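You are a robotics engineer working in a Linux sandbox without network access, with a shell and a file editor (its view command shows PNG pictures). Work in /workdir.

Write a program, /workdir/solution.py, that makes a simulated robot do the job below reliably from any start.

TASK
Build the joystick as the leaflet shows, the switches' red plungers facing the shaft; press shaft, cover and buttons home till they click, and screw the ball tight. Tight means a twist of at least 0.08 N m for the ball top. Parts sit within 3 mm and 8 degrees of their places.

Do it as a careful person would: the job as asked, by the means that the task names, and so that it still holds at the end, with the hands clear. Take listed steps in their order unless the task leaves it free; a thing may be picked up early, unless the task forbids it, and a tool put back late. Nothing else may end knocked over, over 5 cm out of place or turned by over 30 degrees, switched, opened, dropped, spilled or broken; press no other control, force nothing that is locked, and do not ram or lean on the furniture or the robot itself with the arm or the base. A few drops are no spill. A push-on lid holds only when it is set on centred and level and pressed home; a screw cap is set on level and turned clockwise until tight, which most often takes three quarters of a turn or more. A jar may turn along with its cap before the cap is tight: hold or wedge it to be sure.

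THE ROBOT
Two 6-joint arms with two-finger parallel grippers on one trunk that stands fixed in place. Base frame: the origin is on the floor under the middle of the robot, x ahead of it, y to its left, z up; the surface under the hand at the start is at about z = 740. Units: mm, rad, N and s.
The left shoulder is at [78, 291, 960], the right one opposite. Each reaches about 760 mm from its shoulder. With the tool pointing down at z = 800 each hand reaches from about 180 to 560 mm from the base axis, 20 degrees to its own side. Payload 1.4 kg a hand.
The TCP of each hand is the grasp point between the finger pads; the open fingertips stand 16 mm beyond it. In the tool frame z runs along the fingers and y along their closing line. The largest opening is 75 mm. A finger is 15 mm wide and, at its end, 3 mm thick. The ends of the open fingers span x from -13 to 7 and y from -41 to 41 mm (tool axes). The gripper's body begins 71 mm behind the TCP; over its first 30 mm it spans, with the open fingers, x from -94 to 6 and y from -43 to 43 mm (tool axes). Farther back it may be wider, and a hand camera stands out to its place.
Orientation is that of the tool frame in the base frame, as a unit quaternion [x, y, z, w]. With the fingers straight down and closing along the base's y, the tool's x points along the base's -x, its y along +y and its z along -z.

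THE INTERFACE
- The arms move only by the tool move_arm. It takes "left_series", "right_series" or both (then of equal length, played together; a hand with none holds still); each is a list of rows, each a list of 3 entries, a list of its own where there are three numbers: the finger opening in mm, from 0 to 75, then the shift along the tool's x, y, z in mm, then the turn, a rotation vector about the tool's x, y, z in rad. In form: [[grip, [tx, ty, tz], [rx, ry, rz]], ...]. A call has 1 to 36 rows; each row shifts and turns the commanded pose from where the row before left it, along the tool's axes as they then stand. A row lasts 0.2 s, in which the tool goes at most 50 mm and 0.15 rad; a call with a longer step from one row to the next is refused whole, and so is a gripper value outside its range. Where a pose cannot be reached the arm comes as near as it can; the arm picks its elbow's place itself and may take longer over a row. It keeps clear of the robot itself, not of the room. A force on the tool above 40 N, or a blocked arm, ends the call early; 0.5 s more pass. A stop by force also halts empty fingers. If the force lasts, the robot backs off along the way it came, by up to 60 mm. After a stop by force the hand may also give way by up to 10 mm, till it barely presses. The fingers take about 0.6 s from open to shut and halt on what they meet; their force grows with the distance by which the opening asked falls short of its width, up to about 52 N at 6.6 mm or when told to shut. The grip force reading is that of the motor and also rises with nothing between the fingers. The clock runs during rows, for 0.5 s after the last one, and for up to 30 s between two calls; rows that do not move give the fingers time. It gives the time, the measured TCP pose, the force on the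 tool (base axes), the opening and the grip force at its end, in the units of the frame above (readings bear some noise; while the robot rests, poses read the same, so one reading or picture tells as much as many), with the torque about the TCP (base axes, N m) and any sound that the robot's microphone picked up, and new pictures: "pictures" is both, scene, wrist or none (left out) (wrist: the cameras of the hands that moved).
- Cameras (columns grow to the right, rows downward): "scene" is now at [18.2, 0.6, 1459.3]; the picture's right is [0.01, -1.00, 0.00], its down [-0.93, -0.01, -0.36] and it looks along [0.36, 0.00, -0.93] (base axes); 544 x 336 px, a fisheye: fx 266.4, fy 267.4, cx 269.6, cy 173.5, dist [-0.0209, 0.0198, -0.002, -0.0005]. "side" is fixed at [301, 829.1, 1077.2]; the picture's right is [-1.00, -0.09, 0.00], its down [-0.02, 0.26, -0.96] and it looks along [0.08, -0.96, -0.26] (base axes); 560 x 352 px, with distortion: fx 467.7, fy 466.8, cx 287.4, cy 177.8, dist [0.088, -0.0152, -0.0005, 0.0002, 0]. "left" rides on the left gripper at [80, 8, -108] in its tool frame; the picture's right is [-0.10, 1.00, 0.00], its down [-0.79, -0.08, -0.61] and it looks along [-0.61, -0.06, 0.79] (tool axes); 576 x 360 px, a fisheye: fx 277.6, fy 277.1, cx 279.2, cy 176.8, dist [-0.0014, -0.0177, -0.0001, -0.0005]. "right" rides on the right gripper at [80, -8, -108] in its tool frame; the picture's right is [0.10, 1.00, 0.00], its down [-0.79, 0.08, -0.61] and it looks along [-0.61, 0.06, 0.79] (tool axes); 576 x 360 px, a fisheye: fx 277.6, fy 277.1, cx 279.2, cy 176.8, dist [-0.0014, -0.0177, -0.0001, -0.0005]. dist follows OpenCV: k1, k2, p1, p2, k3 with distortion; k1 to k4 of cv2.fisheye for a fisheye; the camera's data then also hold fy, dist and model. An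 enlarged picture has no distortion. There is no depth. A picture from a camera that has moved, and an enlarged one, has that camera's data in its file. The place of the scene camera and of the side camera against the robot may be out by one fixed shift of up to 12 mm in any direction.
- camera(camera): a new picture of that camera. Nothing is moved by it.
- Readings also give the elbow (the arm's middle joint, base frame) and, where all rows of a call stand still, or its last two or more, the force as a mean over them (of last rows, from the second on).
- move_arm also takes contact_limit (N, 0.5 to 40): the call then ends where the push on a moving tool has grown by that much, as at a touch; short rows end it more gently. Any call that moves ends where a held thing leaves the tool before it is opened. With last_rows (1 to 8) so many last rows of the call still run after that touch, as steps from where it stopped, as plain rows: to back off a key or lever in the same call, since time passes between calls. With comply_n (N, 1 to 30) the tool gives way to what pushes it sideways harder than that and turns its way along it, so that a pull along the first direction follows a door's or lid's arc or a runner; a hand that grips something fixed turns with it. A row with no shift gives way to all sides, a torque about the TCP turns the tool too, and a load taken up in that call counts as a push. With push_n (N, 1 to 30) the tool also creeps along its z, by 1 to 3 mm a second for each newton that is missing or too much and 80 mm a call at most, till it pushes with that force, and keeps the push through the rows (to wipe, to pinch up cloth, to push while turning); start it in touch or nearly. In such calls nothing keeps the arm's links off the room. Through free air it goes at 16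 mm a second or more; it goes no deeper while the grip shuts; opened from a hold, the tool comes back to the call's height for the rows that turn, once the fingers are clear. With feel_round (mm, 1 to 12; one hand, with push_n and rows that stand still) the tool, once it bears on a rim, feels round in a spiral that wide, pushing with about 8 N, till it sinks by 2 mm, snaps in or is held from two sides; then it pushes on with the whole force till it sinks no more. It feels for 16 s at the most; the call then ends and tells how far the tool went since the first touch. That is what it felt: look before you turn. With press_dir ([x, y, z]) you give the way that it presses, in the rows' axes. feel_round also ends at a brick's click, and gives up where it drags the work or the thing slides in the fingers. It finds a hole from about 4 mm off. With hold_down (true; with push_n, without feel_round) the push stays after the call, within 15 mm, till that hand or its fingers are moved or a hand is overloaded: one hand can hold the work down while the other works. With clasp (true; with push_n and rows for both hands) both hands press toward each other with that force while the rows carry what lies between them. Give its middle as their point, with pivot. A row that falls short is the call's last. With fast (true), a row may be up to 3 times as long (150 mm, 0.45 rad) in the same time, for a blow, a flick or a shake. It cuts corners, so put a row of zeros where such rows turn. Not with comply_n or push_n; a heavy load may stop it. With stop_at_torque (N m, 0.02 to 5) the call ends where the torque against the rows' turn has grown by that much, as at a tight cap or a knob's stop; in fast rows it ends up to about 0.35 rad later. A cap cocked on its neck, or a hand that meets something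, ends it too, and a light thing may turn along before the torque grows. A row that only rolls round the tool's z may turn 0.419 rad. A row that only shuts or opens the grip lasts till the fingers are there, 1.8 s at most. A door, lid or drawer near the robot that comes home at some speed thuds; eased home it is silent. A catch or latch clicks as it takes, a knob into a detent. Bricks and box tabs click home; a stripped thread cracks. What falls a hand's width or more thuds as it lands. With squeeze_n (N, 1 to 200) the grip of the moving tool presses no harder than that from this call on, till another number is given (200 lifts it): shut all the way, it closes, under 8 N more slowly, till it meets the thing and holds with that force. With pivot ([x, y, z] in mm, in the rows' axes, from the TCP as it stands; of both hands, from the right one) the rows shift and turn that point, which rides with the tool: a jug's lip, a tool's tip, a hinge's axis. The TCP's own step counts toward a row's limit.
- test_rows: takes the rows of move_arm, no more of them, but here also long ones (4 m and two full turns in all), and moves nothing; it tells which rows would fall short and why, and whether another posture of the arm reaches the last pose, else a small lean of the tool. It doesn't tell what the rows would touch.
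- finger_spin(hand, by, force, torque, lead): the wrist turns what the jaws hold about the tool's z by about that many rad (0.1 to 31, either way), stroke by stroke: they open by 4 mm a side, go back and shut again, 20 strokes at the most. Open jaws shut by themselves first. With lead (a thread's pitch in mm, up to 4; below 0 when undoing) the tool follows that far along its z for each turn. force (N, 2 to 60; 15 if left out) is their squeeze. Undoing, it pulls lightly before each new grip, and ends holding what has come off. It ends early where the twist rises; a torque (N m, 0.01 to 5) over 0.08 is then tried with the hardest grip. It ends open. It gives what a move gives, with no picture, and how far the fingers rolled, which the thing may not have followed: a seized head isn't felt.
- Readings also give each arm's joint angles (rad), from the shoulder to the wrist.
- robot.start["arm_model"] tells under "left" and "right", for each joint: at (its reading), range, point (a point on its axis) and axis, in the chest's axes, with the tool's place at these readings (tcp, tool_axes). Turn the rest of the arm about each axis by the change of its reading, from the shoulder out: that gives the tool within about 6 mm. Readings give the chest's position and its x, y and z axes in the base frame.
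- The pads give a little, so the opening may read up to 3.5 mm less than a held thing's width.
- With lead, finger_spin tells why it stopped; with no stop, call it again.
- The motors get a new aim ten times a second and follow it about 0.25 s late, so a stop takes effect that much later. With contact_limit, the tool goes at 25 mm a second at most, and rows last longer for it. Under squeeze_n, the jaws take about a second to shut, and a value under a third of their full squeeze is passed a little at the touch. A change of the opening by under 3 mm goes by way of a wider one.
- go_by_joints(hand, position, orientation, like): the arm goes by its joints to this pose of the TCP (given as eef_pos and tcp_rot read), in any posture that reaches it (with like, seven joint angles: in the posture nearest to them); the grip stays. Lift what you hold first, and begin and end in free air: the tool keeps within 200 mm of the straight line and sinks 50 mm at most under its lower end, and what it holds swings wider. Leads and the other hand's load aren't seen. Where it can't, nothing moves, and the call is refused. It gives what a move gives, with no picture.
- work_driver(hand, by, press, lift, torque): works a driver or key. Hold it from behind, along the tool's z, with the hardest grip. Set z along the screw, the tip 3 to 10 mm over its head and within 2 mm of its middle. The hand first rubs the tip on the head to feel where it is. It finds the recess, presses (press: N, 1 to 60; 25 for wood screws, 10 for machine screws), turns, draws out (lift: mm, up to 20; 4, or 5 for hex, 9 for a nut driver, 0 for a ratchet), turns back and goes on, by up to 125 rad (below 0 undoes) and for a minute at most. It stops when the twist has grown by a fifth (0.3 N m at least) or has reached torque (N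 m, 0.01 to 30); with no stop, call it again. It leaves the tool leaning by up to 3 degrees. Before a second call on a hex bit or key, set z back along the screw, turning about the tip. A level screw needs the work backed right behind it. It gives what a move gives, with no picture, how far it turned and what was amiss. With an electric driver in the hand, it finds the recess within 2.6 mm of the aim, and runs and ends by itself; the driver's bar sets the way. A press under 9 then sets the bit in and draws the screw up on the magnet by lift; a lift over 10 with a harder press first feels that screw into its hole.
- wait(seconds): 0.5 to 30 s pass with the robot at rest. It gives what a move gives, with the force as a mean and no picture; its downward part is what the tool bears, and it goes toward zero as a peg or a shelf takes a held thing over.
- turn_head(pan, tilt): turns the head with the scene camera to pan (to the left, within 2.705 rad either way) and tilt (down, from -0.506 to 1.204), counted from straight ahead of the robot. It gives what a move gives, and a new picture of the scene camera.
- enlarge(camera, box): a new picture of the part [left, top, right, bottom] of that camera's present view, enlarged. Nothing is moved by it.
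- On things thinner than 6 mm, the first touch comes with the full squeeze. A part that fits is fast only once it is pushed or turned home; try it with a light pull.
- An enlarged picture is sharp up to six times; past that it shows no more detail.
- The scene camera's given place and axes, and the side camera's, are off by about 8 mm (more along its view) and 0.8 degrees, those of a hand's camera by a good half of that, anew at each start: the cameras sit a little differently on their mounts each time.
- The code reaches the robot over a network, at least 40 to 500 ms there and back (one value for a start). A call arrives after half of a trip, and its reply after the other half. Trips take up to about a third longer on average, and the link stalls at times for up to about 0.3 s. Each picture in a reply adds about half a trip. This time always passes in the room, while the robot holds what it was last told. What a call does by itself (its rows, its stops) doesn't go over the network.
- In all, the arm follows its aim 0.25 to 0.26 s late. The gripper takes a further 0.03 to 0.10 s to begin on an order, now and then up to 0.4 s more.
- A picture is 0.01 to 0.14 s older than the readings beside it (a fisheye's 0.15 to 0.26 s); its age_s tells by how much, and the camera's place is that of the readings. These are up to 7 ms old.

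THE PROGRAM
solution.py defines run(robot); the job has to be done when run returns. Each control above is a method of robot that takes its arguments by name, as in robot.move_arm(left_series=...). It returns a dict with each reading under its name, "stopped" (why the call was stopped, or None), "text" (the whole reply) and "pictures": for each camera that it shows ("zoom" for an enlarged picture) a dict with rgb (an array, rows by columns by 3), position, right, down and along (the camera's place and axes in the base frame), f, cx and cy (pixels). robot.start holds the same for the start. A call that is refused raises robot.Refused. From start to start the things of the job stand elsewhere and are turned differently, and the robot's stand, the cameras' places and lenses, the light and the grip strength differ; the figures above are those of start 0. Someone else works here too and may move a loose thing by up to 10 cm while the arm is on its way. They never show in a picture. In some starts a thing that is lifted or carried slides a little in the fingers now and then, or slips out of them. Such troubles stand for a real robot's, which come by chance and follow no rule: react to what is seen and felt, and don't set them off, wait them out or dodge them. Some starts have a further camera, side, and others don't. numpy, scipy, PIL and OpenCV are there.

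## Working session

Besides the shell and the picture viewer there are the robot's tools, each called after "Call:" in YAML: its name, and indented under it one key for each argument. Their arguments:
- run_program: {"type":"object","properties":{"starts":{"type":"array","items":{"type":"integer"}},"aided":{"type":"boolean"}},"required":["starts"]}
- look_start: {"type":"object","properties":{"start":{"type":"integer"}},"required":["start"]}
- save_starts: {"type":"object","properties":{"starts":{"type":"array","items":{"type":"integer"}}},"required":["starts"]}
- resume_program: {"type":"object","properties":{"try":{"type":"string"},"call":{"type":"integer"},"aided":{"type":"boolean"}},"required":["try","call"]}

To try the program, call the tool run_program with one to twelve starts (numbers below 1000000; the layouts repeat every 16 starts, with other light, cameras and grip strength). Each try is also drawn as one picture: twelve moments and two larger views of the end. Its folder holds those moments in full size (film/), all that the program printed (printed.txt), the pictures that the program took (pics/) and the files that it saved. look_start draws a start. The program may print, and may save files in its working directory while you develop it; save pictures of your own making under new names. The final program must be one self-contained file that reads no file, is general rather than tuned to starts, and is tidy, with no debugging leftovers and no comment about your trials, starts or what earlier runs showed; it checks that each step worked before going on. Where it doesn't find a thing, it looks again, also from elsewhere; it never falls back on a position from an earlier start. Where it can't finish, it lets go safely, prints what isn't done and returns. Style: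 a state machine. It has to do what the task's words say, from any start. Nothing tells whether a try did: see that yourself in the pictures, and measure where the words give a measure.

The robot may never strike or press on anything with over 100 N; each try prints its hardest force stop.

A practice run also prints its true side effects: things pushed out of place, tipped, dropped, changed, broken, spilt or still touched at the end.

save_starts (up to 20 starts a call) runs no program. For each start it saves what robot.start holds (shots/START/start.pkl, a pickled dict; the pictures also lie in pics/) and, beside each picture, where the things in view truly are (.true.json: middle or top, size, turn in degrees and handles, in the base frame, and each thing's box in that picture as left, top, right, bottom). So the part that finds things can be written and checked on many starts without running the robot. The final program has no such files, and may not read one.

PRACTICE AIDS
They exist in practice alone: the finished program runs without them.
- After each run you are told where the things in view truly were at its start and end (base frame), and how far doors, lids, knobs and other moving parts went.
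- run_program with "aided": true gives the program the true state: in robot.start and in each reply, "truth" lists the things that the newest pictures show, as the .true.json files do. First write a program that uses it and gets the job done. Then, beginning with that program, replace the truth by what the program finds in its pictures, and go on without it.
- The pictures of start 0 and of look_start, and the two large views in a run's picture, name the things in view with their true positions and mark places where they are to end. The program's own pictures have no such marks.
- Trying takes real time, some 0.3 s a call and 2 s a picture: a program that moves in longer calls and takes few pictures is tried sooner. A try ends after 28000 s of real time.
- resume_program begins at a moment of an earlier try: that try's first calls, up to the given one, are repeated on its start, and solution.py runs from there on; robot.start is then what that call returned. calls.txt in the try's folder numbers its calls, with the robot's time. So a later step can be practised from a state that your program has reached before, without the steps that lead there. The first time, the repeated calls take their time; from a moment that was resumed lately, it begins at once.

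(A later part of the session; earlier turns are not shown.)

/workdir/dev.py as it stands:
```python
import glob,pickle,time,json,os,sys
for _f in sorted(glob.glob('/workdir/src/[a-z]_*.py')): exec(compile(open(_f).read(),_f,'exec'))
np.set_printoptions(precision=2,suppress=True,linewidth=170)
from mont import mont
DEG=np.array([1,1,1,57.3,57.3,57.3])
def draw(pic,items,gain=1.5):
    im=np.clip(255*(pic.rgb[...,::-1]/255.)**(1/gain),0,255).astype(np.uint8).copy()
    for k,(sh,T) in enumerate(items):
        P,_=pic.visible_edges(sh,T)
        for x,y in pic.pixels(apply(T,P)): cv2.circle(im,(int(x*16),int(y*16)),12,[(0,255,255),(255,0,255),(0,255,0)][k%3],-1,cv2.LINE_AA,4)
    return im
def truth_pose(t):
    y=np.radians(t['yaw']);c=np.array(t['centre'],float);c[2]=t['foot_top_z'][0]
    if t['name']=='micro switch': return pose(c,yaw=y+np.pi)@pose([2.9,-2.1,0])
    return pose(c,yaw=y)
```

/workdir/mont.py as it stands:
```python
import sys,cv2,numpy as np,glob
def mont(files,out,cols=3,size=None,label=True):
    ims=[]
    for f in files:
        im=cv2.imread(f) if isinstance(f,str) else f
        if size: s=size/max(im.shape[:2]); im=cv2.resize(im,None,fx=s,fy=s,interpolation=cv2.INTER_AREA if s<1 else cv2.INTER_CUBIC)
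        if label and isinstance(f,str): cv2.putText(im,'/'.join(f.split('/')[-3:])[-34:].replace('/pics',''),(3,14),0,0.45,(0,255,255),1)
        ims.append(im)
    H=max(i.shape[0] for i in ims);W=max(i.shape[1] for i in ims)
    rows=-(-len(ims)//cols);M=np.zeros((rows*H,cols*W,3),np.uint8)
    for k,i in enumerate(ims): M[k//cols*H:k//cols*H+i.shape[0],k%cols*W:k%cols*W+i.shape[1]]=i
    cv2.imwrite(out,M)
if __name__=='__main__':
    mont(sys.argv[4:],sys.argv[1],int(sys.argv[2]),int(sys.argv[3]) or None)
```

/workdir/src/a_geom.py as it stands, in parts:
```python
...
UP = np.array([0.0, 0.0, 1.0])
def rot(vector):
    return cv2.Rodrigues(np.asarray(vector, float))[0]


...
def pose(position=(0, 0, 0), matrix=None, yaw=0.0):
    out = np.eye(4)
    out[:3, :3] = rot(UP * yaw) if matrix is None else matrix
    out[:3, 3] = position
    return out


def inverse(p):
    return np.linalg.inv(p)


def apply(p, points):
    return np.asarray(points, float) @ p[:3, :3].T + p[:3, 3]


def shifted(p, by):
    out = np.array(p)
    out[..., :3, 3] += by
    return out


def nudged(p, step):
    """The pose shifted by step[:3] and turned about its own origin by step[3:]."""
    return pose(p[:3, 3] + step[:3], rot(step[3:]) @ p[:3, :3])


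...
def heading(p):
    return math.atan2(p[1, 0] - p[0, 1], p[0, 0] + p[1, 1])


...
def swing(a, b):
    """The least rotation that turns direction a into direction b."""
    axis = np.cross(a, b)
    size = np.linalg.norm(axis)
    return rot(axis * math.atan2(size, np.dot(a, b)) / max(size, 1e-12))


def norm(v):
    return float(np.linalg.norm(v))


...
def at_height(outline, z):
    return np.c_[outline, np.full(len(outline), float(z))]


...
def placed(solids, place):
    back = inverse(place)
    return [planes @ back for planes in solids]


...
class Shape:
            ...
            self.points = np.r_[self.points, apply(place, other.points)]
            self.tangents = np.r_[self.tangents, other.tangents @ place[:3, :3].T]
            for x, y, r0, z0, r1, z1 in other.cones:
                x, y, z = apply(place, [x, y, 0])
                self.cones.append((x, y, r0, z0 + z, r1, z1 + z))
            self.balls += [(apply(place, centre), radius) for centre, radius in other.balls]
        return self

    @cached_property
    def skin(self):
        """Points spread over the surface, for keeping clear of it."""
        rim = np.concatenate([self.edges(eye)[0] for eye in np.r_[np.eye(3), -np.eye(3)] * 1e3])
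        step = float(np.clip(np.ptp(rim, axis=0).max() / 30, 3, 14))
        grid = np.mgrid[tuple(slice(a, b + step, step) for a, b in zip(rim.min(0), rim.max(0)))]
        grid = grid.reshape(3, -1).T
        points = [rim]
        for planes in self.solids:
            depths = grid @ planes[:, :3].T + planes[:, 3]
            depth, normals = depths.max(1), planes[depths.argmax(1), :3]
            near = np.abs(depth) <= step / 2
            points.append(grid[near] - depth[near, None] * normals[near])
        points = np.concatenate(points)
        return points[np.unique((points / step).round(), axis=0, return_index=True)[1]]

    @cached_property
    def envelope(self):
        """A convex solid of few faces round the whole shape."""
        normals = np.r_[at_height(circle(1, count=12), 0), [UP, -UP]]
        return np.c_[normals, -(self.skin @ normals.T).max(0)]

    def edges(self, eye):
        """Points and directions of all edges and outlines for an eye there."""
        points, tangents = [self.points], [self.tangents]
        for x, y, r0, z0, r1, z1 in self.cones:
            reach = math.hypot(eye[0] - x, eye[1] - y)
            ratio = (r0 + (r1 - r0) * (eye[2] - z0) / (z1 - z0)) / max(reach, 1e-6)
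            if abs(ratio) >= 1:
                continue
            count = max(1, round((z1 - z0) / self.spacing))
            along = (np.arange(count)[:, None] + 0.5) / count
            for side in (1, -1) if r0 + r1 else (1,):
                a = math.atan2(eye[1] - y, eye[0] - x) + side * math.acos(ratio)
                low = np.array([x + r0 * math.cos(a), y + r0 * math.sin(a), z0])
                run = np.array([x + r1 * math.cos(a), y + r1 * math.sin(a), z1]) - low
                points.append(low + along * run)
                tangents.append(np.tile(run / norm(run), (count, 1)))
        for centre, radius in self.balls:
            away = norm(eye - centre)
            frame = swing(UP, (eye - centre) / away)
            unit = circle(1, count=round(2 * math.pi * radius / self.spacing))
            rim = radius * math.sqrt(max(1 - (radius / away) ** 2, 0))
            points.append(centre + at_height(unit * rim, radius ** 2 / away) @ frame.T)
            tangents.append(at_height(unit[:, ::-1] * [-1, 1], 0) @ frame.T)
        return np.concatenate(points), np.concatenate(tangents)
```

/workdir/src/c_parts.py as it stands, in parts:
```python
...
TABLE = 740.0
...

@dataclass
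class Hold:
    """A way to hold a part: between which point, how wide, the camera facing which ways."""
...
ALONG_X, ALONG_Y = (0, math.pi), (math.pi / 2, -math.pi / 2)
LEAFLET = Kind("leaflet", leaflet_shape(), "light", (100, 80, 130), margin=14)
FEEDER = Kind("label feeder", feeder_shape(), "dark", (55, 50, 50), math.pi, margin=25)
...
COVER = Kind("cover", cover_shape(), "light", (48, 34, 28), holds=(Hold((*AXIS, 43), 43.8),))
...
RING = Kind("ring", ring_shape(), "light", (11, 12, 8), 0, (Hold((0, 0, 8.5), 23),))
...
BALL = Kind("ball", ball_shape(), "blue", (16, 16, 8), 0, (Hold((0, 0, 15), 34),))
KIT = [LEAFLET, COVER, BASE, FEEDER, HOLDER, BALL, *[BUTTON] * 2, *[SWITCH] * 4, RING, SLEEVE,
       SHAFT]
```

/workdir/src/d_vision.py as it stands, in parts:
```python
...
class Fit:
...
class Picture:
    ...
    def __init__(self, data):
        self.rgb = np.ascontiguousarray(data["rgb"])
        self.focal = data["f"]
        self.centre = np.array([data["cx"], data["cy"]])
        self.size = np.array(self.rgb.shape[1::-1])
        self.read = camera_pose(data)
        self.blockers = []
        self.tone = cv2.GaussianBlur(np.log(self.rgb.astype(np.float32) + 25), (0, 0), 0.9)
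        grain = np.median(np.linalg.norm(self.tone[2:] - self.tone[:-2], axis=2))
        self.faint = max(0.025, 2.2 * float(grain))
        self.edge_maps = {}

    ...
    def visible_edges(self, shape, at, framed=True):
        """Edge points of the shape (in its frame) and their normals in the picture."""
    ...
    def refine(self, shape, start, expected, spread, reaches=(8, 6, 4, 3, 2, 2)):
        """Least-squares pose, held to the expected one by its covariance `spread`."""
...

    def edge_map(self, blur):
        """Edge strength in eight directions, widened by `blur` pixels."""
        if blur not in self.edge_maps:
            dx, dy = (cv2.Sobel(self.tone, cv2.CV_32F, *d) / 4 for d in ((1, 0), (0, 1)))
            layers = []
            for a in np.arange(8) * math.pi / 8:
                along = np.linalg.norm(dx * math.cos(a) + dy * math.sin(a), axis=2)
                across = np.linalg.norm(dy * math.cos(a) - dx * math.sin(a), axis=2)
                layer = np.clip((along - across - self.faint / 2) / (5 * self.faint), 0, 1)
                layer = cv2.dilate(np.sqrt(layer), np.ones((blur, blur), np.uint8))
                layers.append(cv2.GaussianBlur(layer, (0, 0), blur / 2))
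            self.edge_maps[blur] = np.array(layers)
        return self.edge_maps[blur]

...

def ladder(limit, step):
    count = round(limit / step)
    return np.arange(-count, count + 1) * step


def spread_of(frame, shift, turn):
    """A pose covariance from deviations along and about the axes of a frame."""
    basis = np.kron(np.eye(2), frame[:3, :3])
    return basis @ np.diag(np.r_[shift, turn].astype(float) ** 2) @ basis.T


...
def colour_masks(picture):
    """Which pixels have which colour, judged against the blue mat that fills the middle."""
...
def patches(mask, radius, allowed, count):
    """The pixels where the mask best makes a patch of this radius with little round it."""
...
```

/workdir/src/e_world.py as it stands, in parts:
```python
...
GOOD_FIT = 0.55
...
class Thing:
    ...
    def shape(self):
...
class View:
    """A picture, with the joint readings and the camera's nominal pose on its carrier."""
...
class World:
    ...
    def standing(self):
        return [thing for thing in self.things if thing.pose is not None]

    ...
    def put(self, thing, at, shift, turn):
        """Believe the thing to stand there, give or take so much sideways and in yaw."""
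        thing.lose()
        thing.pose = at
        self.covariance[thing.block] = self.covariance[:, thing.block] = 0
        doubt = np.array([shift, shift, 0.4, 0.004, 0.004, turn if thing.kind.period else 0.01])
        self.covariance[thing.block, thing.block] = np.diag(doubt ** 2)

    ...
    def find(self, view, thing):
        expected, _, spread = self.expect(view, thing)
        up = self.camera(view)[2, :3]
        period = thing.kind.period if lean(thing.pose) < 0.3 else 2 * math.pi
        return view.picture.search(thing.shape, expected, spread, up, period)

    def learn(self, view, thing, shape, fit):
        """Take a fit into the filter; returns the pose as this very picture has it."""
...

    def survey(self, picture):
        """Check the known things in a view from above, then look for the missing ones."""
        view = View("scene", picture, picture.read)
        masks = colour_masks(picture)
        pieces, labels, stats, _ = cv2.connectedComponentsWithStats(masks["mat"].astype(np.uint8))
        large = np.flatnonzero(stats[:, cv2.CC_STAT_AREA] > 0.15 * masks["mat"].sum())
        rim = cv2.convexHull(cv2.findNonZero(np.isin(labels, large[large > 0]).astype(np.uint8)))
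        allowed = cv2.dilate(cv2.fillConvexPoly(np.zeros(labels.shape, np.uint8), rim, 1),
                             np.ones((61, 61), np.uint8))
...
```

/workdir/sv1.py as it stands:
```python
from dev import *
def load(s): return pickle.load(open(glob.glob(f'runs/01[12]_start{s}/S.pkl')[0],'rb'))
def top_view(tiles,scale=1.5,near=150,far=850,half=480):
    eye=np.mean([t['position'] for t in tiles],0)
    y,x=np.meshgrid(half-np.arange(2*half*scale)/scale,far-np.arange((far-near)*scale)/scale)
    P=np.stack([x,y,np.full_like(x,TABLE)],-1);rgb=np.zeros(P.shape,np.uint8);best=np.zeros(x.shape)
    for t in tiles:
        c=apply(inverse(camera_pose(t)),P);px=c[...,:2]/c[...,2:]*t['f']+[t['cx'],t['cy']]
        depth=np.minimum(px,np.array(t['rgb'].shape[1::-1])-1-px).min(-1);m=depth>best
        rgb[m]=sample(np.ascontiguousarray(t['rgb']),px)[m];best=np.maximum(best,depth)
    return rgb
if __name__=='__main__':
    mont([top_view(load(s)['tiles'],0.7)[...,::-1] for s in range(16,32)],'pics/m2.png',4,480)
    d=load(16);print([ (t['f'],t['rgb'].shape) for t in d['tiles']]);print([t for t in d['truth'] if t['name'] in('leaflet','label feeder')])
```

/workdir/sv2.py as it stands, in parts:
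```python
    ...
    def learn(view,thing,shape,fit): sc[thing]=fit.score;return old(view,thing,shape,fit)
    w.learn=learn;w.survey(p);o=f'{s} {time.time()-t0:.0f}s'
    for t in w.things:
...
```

View /workdir/pics/m2.png

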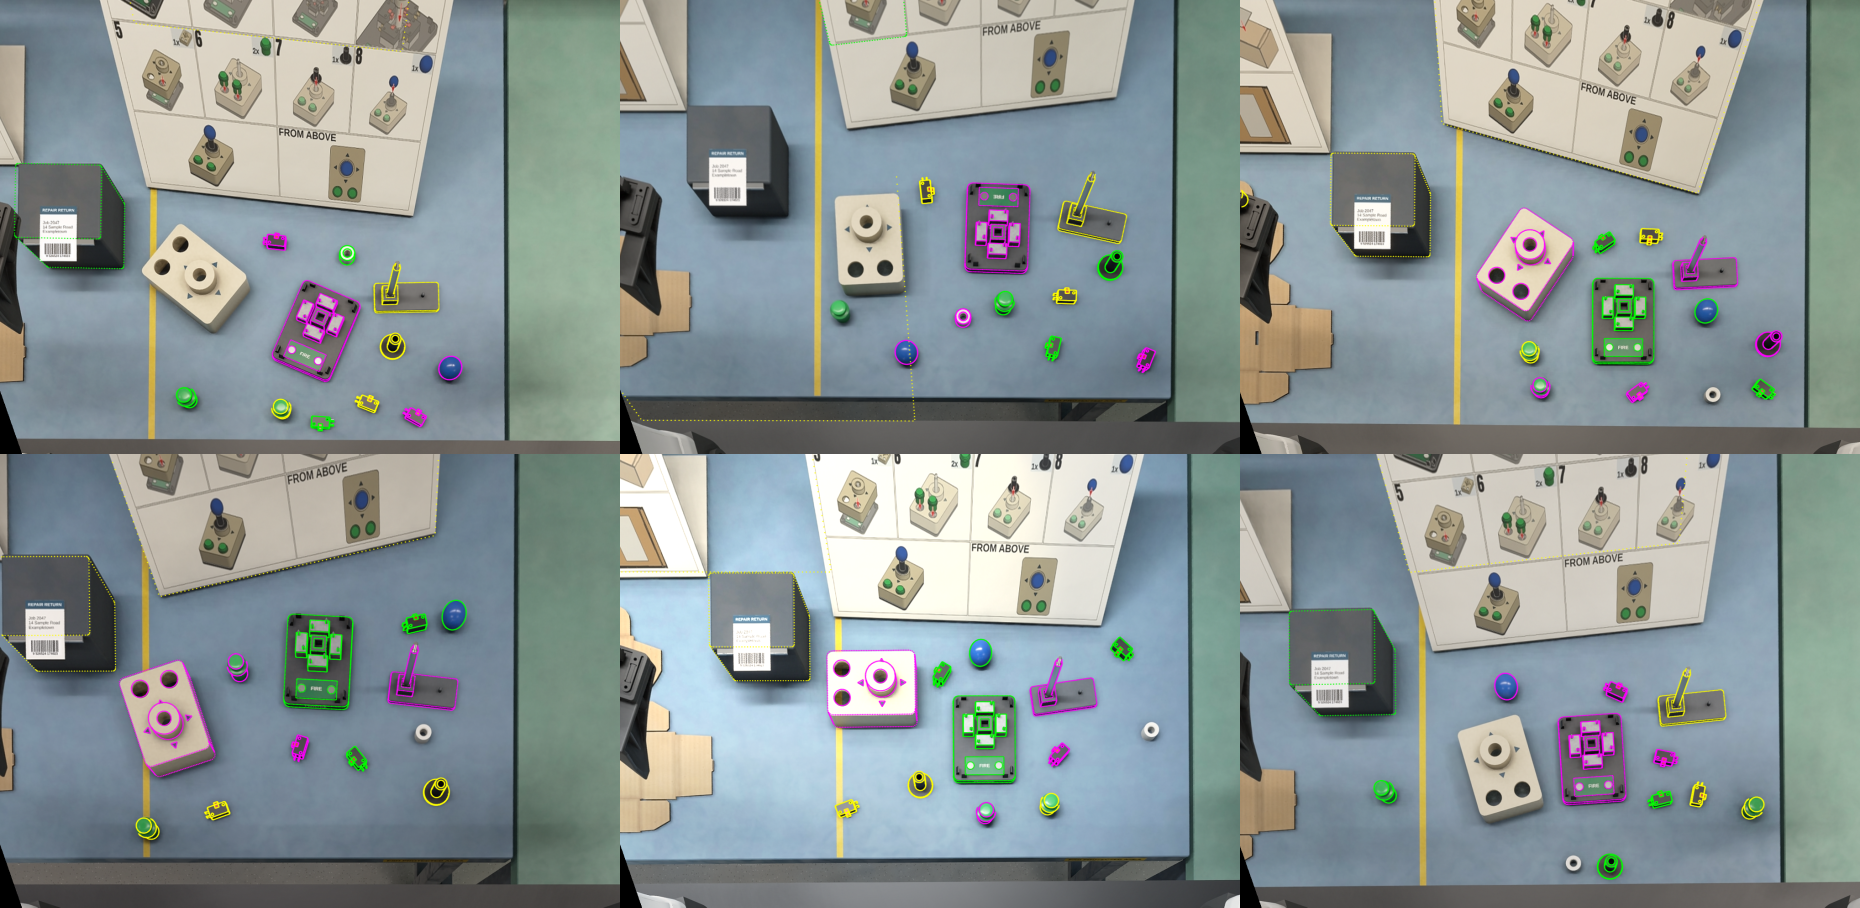

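```bash
cd /workdir && python3 - <<'EOF'
s=open('src/d_vision.py').read()
a=s.index('    def edge_map(');b=s.index('def ladder(')
s=s[:a]+'''    @cached_property
    def edge_layers(self):
        """Edge strength in eight directions."""
        dx, dy = (cv2.Sobel(self.tone, cv2.CV_32F, *d) / 4 for d in ((1, 0), (0, 1)))
        xx, xy, yy = (np.einsum("ijk,ijk->ij", a, b) for a, b in ((dx, dx), (dx, dy), (dy, dy)))
        slopes = [np.sqrt(np.abs((xx + yy) / 2 + (xx - yy) / 2 * math.cos(a) + xy * math.sin(a)))
                  for a in np.arange(8) * math.pi / 4]
        return [(255 * np.sqrt(np.clip((slopes[k] - slopes[k - 4]) / (5 * self.faint) - 0.1, 0, 1)))
                .astype(np.uint8) for k in range(8)]

    def edge_map(self, blur):
        """The layers widened by `blur` pixels, with a neutral border for all beyond the frame."""
        if blur not in self.edge_maps:
            wide = (cv2.blur(cv2.dilate(layer, np.ones((blur, blur), np.uint8)), (blur, blur))
                    for layer in self.edge_layers)
            self.edge_maps[blur] = np.array([np.pad(layer, 1, constant_values=90) for layer in wide])
        return self.edge_maps[blur]

    def agreement(self, shape, start, grid, maps):
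        """How well the shape's edges lie on the picture's, for each shift in the grid."""
        points, normals = self.visible_edges(shape, start, framed=False)
        if len(points) < 15:
            return np.zeros(len(grid))
        every = np.linspace(0, len(points) - 1, min(len(points), 120)).astype(int)
        layer = np.round(np.arctan2(*normals[every].T[::-1]) * 8 / math.pi).astype(int) % 8
        seen = apply(start, points[every]).T.astype(np.float32)
        x, y, z = seen[:, None] + grid.T.astype(np.float32)[:, :, None]
        scale = float(self.focal) / np.maximum(z, 1)
        column, row = ((value * scale + float(centre + 1.5)).astype(np.int32).clip(0, int(size + 1))
                       for value, centre, size in zip((x, y), self.centre, self.size))
        return maps[layer, row, column].sum(1) / (len(every) + 10)

    def search(self, shape, expected, spread, up, period=2 * math.pi, tries=4):
        """The best fit within `spread` of the expected pose, sliding and turning about `up`."""
        level = swing(UP, up)
        basis = np.kron(np.eye(2), level)
        doubt = np.sqrt(np.diag(basis.T @ spread @ basis))
        distance, scale = norm(expected[:3, 3]), self.focal / expected[2, 3]
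        radius = np.linalg.norm(shape.skin, axis=1).max()
        shift = 2.5 * doubt[:2].max() + doubt[2]
        stride = max(2.5 / scale, shift / 12)
        maps = self.edge_map(2 * round(stride * scale / 2) + 1)
        grid = np.array([[x, y, 0] for x in ladder(shift, stride) for y in ladder(shift, stride)])
        grid = grid @ level.T
        found = []
        for turn in ladder(min(2.5 * doubt[5], period / 2), min(1.5 * stride / radius, 0.15)):
            for farther in ladder(2 * doubt[2] / distance, 1.5 * stride / radius):
                start = nudged(expected, np.r_[expected[:3, 3] * farther, up * turn])
                merit = self.agreement(shape, start, grid, maps)
                for _ in range(2):
                    best = merit.argmax()
                    found.append((merit[best], shifted(start, grid[best]), turn))
                    merit[np.linalg.norm(grid - grid[best], axis=1) < 2.5 * stride] = 0
        found.sort(key=lambda item: -item[0])
        fits = [self.refine(shape, start, nudged(expected, np.r_[0, 0, 0, up * turn]), spread)
                for _, start, turn in found[:tries]]
        return max(fits, key=lambda fit: fit.merit)


'''+s[b:]
s=s.replace("np.log(self.rgb.astype(np.float32) + 25)","np.log(self.rgb.astype(np.float32) + 25)")
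s+='''

def large_areas(mask, share):
    """The pixels of the mask's connected areas that have at least this share of the largest."""
    _, labels, stats, _ = cv2.connectedComponentsWithStats(mask.astype(np.uint8))
    areas = np.r_[0, stats[1:, cv2.CC_STAT_AREA]]
    return np.argwhere((areas >= max(1, share * areas.max()))[labels])[:, ::-1].astype(np.int32)
'''
open('src/d_vision.py','w').write(s)

s=open('src/e_world.py').read()
s=s[:s.index('    def survey(')]
s=s.replace('''        doubt = np.array([shift, shift, 0.4, 0.004, 0.004, turn if thing.kind.period else 0.01])
''','''        loose = 8 if thing.kind in (LEAFLET, FEEDER) else 1
        doubt = np.array([shift, shift, 0.4 * loose, 0.004 * loose, 0.004 * loose,
                          turn if thing.kind.period else 0.01])
''')
s+='''
class Survey:
    """Checks the known things in a view from above, and looks for the missing ones."""

    def __init__(self, world, picture):
        self.world, self.picture = world, picture
        self.view = View("scene", picture, picture.read)
        self.masks = colour_masks(picture)
        self.rim = cv2.convexHull(large_areas(self.masks["mat"], 0.15))
        bench = cv2.fillConvexPoly(np.zeros(picture.size[::-1], np.uint8), self.rim, 1)
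        self.allowed = cv2.dilate(bench, np.ones((61, 61), np.uint8))
        self.free = np.ones_like(bench)

    def run(self):
        world = self.world
        for thing in world.standing():
            fit = world.find(self.view, thing)
            if fit.score > GOOD_FIT:
                self.accept(thing, fit)
            else:
                thing.pose = None
        for thing in world.things:
            if thing.pose is None and thing.host is None:
                self.discover(thing)
        world.bench = self.on_level(self.rim[:, 0], 0)[:, :2].astype(np.float32)

    def on_level(self, pixels, height):
        """Where these pixels look at this height above the table."""
        camera = self.world.camera(self.view)
        flat = (np.atleast_2d(pixels) - self.picture.centre) / self.picture.focal
        rays = at_height(flat, 1) @ camera[:3, :3].T
        return camera[:3, 3] + rays * (TABLE + height - camera[2, 3]) / rays[:, 2:]

    def accept(self, thing, fit):
        self.world.learn(self.view, thing, thing.shape, fit)
        pixels = self.picture.pixels(apply(fit.pose, thing.kind.shape.skin))
        outline = cv2.convexHull(pixels.astype(np.int32))
        cv2.polylines(cv2.fillConvexPoly(self.free, outline, 0), [outline], True, 0, 5)
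        if thing.riders:
            self.picture.blockers += placed(thing.shape.solids, fit.pose)

    def leaflet_guess(self):
        """The largest light area stands on the edge that is nearest to the robot."""
        area = large_areas(self.masks["light"] * self.free * self.allowed, 1)[::7]
        points = self.on_level(area, 3)[:, :2]
        guesses = []
        for yaw in ladder(0.6, 0.01) if len(points) > 1000 else ():
            depth, side = (points @ rot(UP * yaw)[:2, :2]).T
            front = np.percentile(depth, 0.3)
            edge = side[abs(depth - front) < 6]
            at = pose(yaw=yaw) @ pose([front + 94, np.median(edge), TABLE], yaw=-math.pi / 2)
            guesses.append((len(edge), at))
        return [max(guesses, key=lambda guess: guess[0])[1]] if guesses else []

    def guesses(self, kind):
        if kind is LEAFLET:
            return self.leaflet_guess()
        radius, height, _ = kind.patch
        scale = self.picture.focal / (self.picture.read[2, 3] - TABLE - height)
        return [pose([*self.on_level(pixel, height)[0, :2], TABLE], yaw=-math.pi / 2) for pixel
                in patches(self.masks[kind.colour] * self.free, radius * scale, self.allowed, 5)]

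    def discover(self, thing):
        kind, camera = thing.kind, self.world.camera(self.view)
        turn = {LEAFLET: 0.015, FEEDER: 0.1}.get(kind, 3 if kind.period else 0.01)
        best, slack = Fit(None), kind.patch[2] / 2.5
        for guess in self.guesses(kind):
            expected = inverse(camera) @ guess
            spread = spread_of(expected, [slack, slack, 3], [0.012, 0.012, turn])
            fit = self.picture.search(thing.shape, expected, spread, camera[2, :3], kind.period)
            best = max(best, fit, key=lambda f: f.merit)
            if best.score > 0.8:
                break
        if best.score > (0.4 if kind in (LEAFLET, FEEDER, RING) else GOOD_FIT):
            at = camera @ best.pose
            self.world.put(thing, pose([*at[:2, 3], TABLE], yaw=heading(at)), 100, 1)
            self.accept(thing, best)
'''
open('src/e_world.py','w').write(s)
s=open('src/c_parts.py').read()
s=s.replace('@dataclass\nclass Kind','@dataclass(eq=False)\nclass Kind').replace('(100, 80, 130)','(100, 80, 25)').replace('KIT = [LEAFLET, COVER,','KIT = [COVER, LEAFLET,')
open('src/c_parts.py','w').write(s)
EOF
sed -i 's/w.survey(p)/Survey(w,p).run()/; s/e>20 or/e>30 or/' sv2.py
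export OMP_NUM_THREADS=1 OPENBLAS_NUM_THREADS=1; (python3 sv2.py 16 17 18 19 20 21 22 23 > /tmp/a.txt 2>&1 &  python3 sv2.py 24 25 26 27 28 29 30 31 > /tmp/b.txt 2>&1; wait); cat /tmp/a.txt /tmp/b.txt
```

```text
16 16s cov 0.96 lea 0.90 bas 0.84 lab 0.59 hol 0.95 bal 1.00 but 0.91 but 0.72 swi 0.90 swi 0.84 swi 0.92 swi 0.94 rin 0.76 sle 0.92
17 11s cov 0.92 lea 0.86 bas 0.82 lab 0.51 hol 0.90 bal 1.00 but 0.94 but 0.90 swi 0.90 swi 0.96 swi 0.90 swi 0.86 rin 0.76 sle 0.89
18 11s cov 0.92 NO-leaflet bas 0.84 lab 0.65 hol 0.88 bal 0.93 but 0.75 but 0.71 swi 0.96 swi 0.91 swi 0.88 swi 0.79 rin 0.69 sle 0.93
19 11s cov 0.86 lea 0.96 bas 0.87 lab 0.48 hol 0.93 bal 0.90 but 0.85 but 0.83 swi 0.92 swi 0.90 swi 0.95 swi 0.90 rin 0.57 sle 0.86
20 11s cov 0.89 lea 0.92 bas 0.91 lab 0.54 hol 0.91 bal 0.94 but 0.79 but 0.76 swi 0.86 swi 0.89 swi 0.96 swi 0.80 rin 0.64 sle 0.89
21 12s cov 0.97 lea 0.93 bas 0.87 lab 0.55 hol 0.95 bal 0.97 but 0.86 but 0.81 swi 0.89 swi 0.92 swi 0.82 swi 0.93 NO-ring sle 0.91
22 13s cov 0.55(!432,113) lea 0.91 bas 0.90 lab 0.68(!684,1) hol 0.94 bal 0.91 but 0.91 but 0.70 swi 0.95 swi 0.88 swi 0.84 swi 0.94 rin 0.58(!605,0) sle 0.88
23 14s NO-cover lea 0.80 bas 0.88 lab 0.64 hol 0.90 bal 0.95 but 0.84 but 0.72 swi 0.90 swi 0.98 swi 0.85 swi 0.90 rin 0.56 sle 0.90
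24 15s NO-cover lea 0.91 bas 0.87 lab 0.57 hol 0.95 bal 0.92 but 0.79 but 0.74 swi 0.86 swi 0.95 swi 0.90 swi 0.90 rin 0.79 sle 0.92
25 12s cov 0.95 lea 0.76 bas 0.89 lab 0.55 hol 0.95 bal 0.98 but 0.77 but 0.74 swi 0.91 swi 0.94 swi 0.91 swi 0.94 rin 0.74 sle 0.89
26 11s cov 0.93 lea 0.97 bas 0.87 lab 0.59 hol 0.89 bal 0.97 but 0.76 but 0.77 swi 0.82 swi 0.93 swi 0.94 swi 0.87 rin 0.74 sle 0.91
27 12s NO-cover lea 0.92 bas 0.89 lab 0.69 hol 0.92 bal 0.95 but 0.85 but 0.82 swi 0.88 swi 0.92 swi 0.93 swi 0.86 NO-ring sle 0.90
28 9s cov 0.93 lea 0.93 bas 0.89 lab 0.69 hol 0.93 bal 0.96 but 0.81 but 0.75 swi 0.93 swi 0.96 swi 0.87 swi 0.91 rin 0.75 sle 0.93
29 12s cov 0.84 lea 0.88 bas 0.87 lab 0.69 hol 0.93 bal 0.93 but 0.86 but 0.77 swi 0.90 swi 0.96 swi 0.86 swi 0.93 rin 0.44(!750,0) sle 0.91
30 12s cov 0.93 lea 0.86 bas 0.88 lab 0.64 hol 0.92 bal 0.93 but 0.91 but 0.78 swi 0.89 swi 0.85 swi 0.79 swi 0.76 rin 0.68 sle 0.86
31 11s cov 0.92 lea 0.82 bas 0.89 lab 0.57 hol 0.90 bal 0.98 but 0.80 but 0.75 swi 0.90 swi 0.89 swi 0.92 swi 0.94 rin 0.59 sle 0.93
```

```bash
cd /workdir && ls && wc -l src/*.py && cat dev.py
```

```text
an1.py
an2.py
an3.py
an4.py
an5.py
an6.py
an7.py
cal1.py
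cal2.pkl
cal2.py
cal3.pkl
cal3.py
cal4.py
cal5.py
cal6.pkl
cal6.py
cal7.py
cal8.py
cal9.pkl
cal9.py
dev.py
dev0.py
dump.py
exp_arm.py
kin.py
kin0.py
lib0.py
lib1.py
mont.py
pics
runs
shots
solution.py
src
start0
sv1.py
sv2.py
  237 src/a_geom.py
  115 src/b_kin.py
  160 src/c_parts.py
  241 src/d_vision.py
  229 src/e_world.py
  982 total
import glob,pickle,time,json,os,sys
for _f in sorted(glob.glob('/workdir/src/[a-z]_*.py')): exec(compile(open(_f).read(),_f,'exec'))
np.set_printoptions(precision=2,suppress=True,linewidth=170)
from mont import mont
DEG=np.array([1,1,1,57.3,57.3,57.3])
def draw(pic,items,gain=1.5):
    im=np.clip(255*(pic.rgb[...,::-1]/255.)**(1/gain),0,255).astype(np.uint8).copy()
    for k,(sh,T) in enumerate(items):
        P,_=pic.visible_edges(sh,T)
        for x,y in pic.pixels(apply(T,P)): cv2.circle(im,(int(x*16),int(y*16)),12,[(0,255,255),(255,0,255),(0,255,0)][k%3],-1,cv2.LINE_AA,4)
    return im
def truth_pose(t):
    y=np.radians(t['yaw']);c=np.array(t['centre'],float);c[2]=t['foot_top_z'][0]
    if t['name']=='micro switch': return pose(c,yaw=y+np.pi)@pose([2.9,-2.1,0])
    return pose(c,yaw=y)
```

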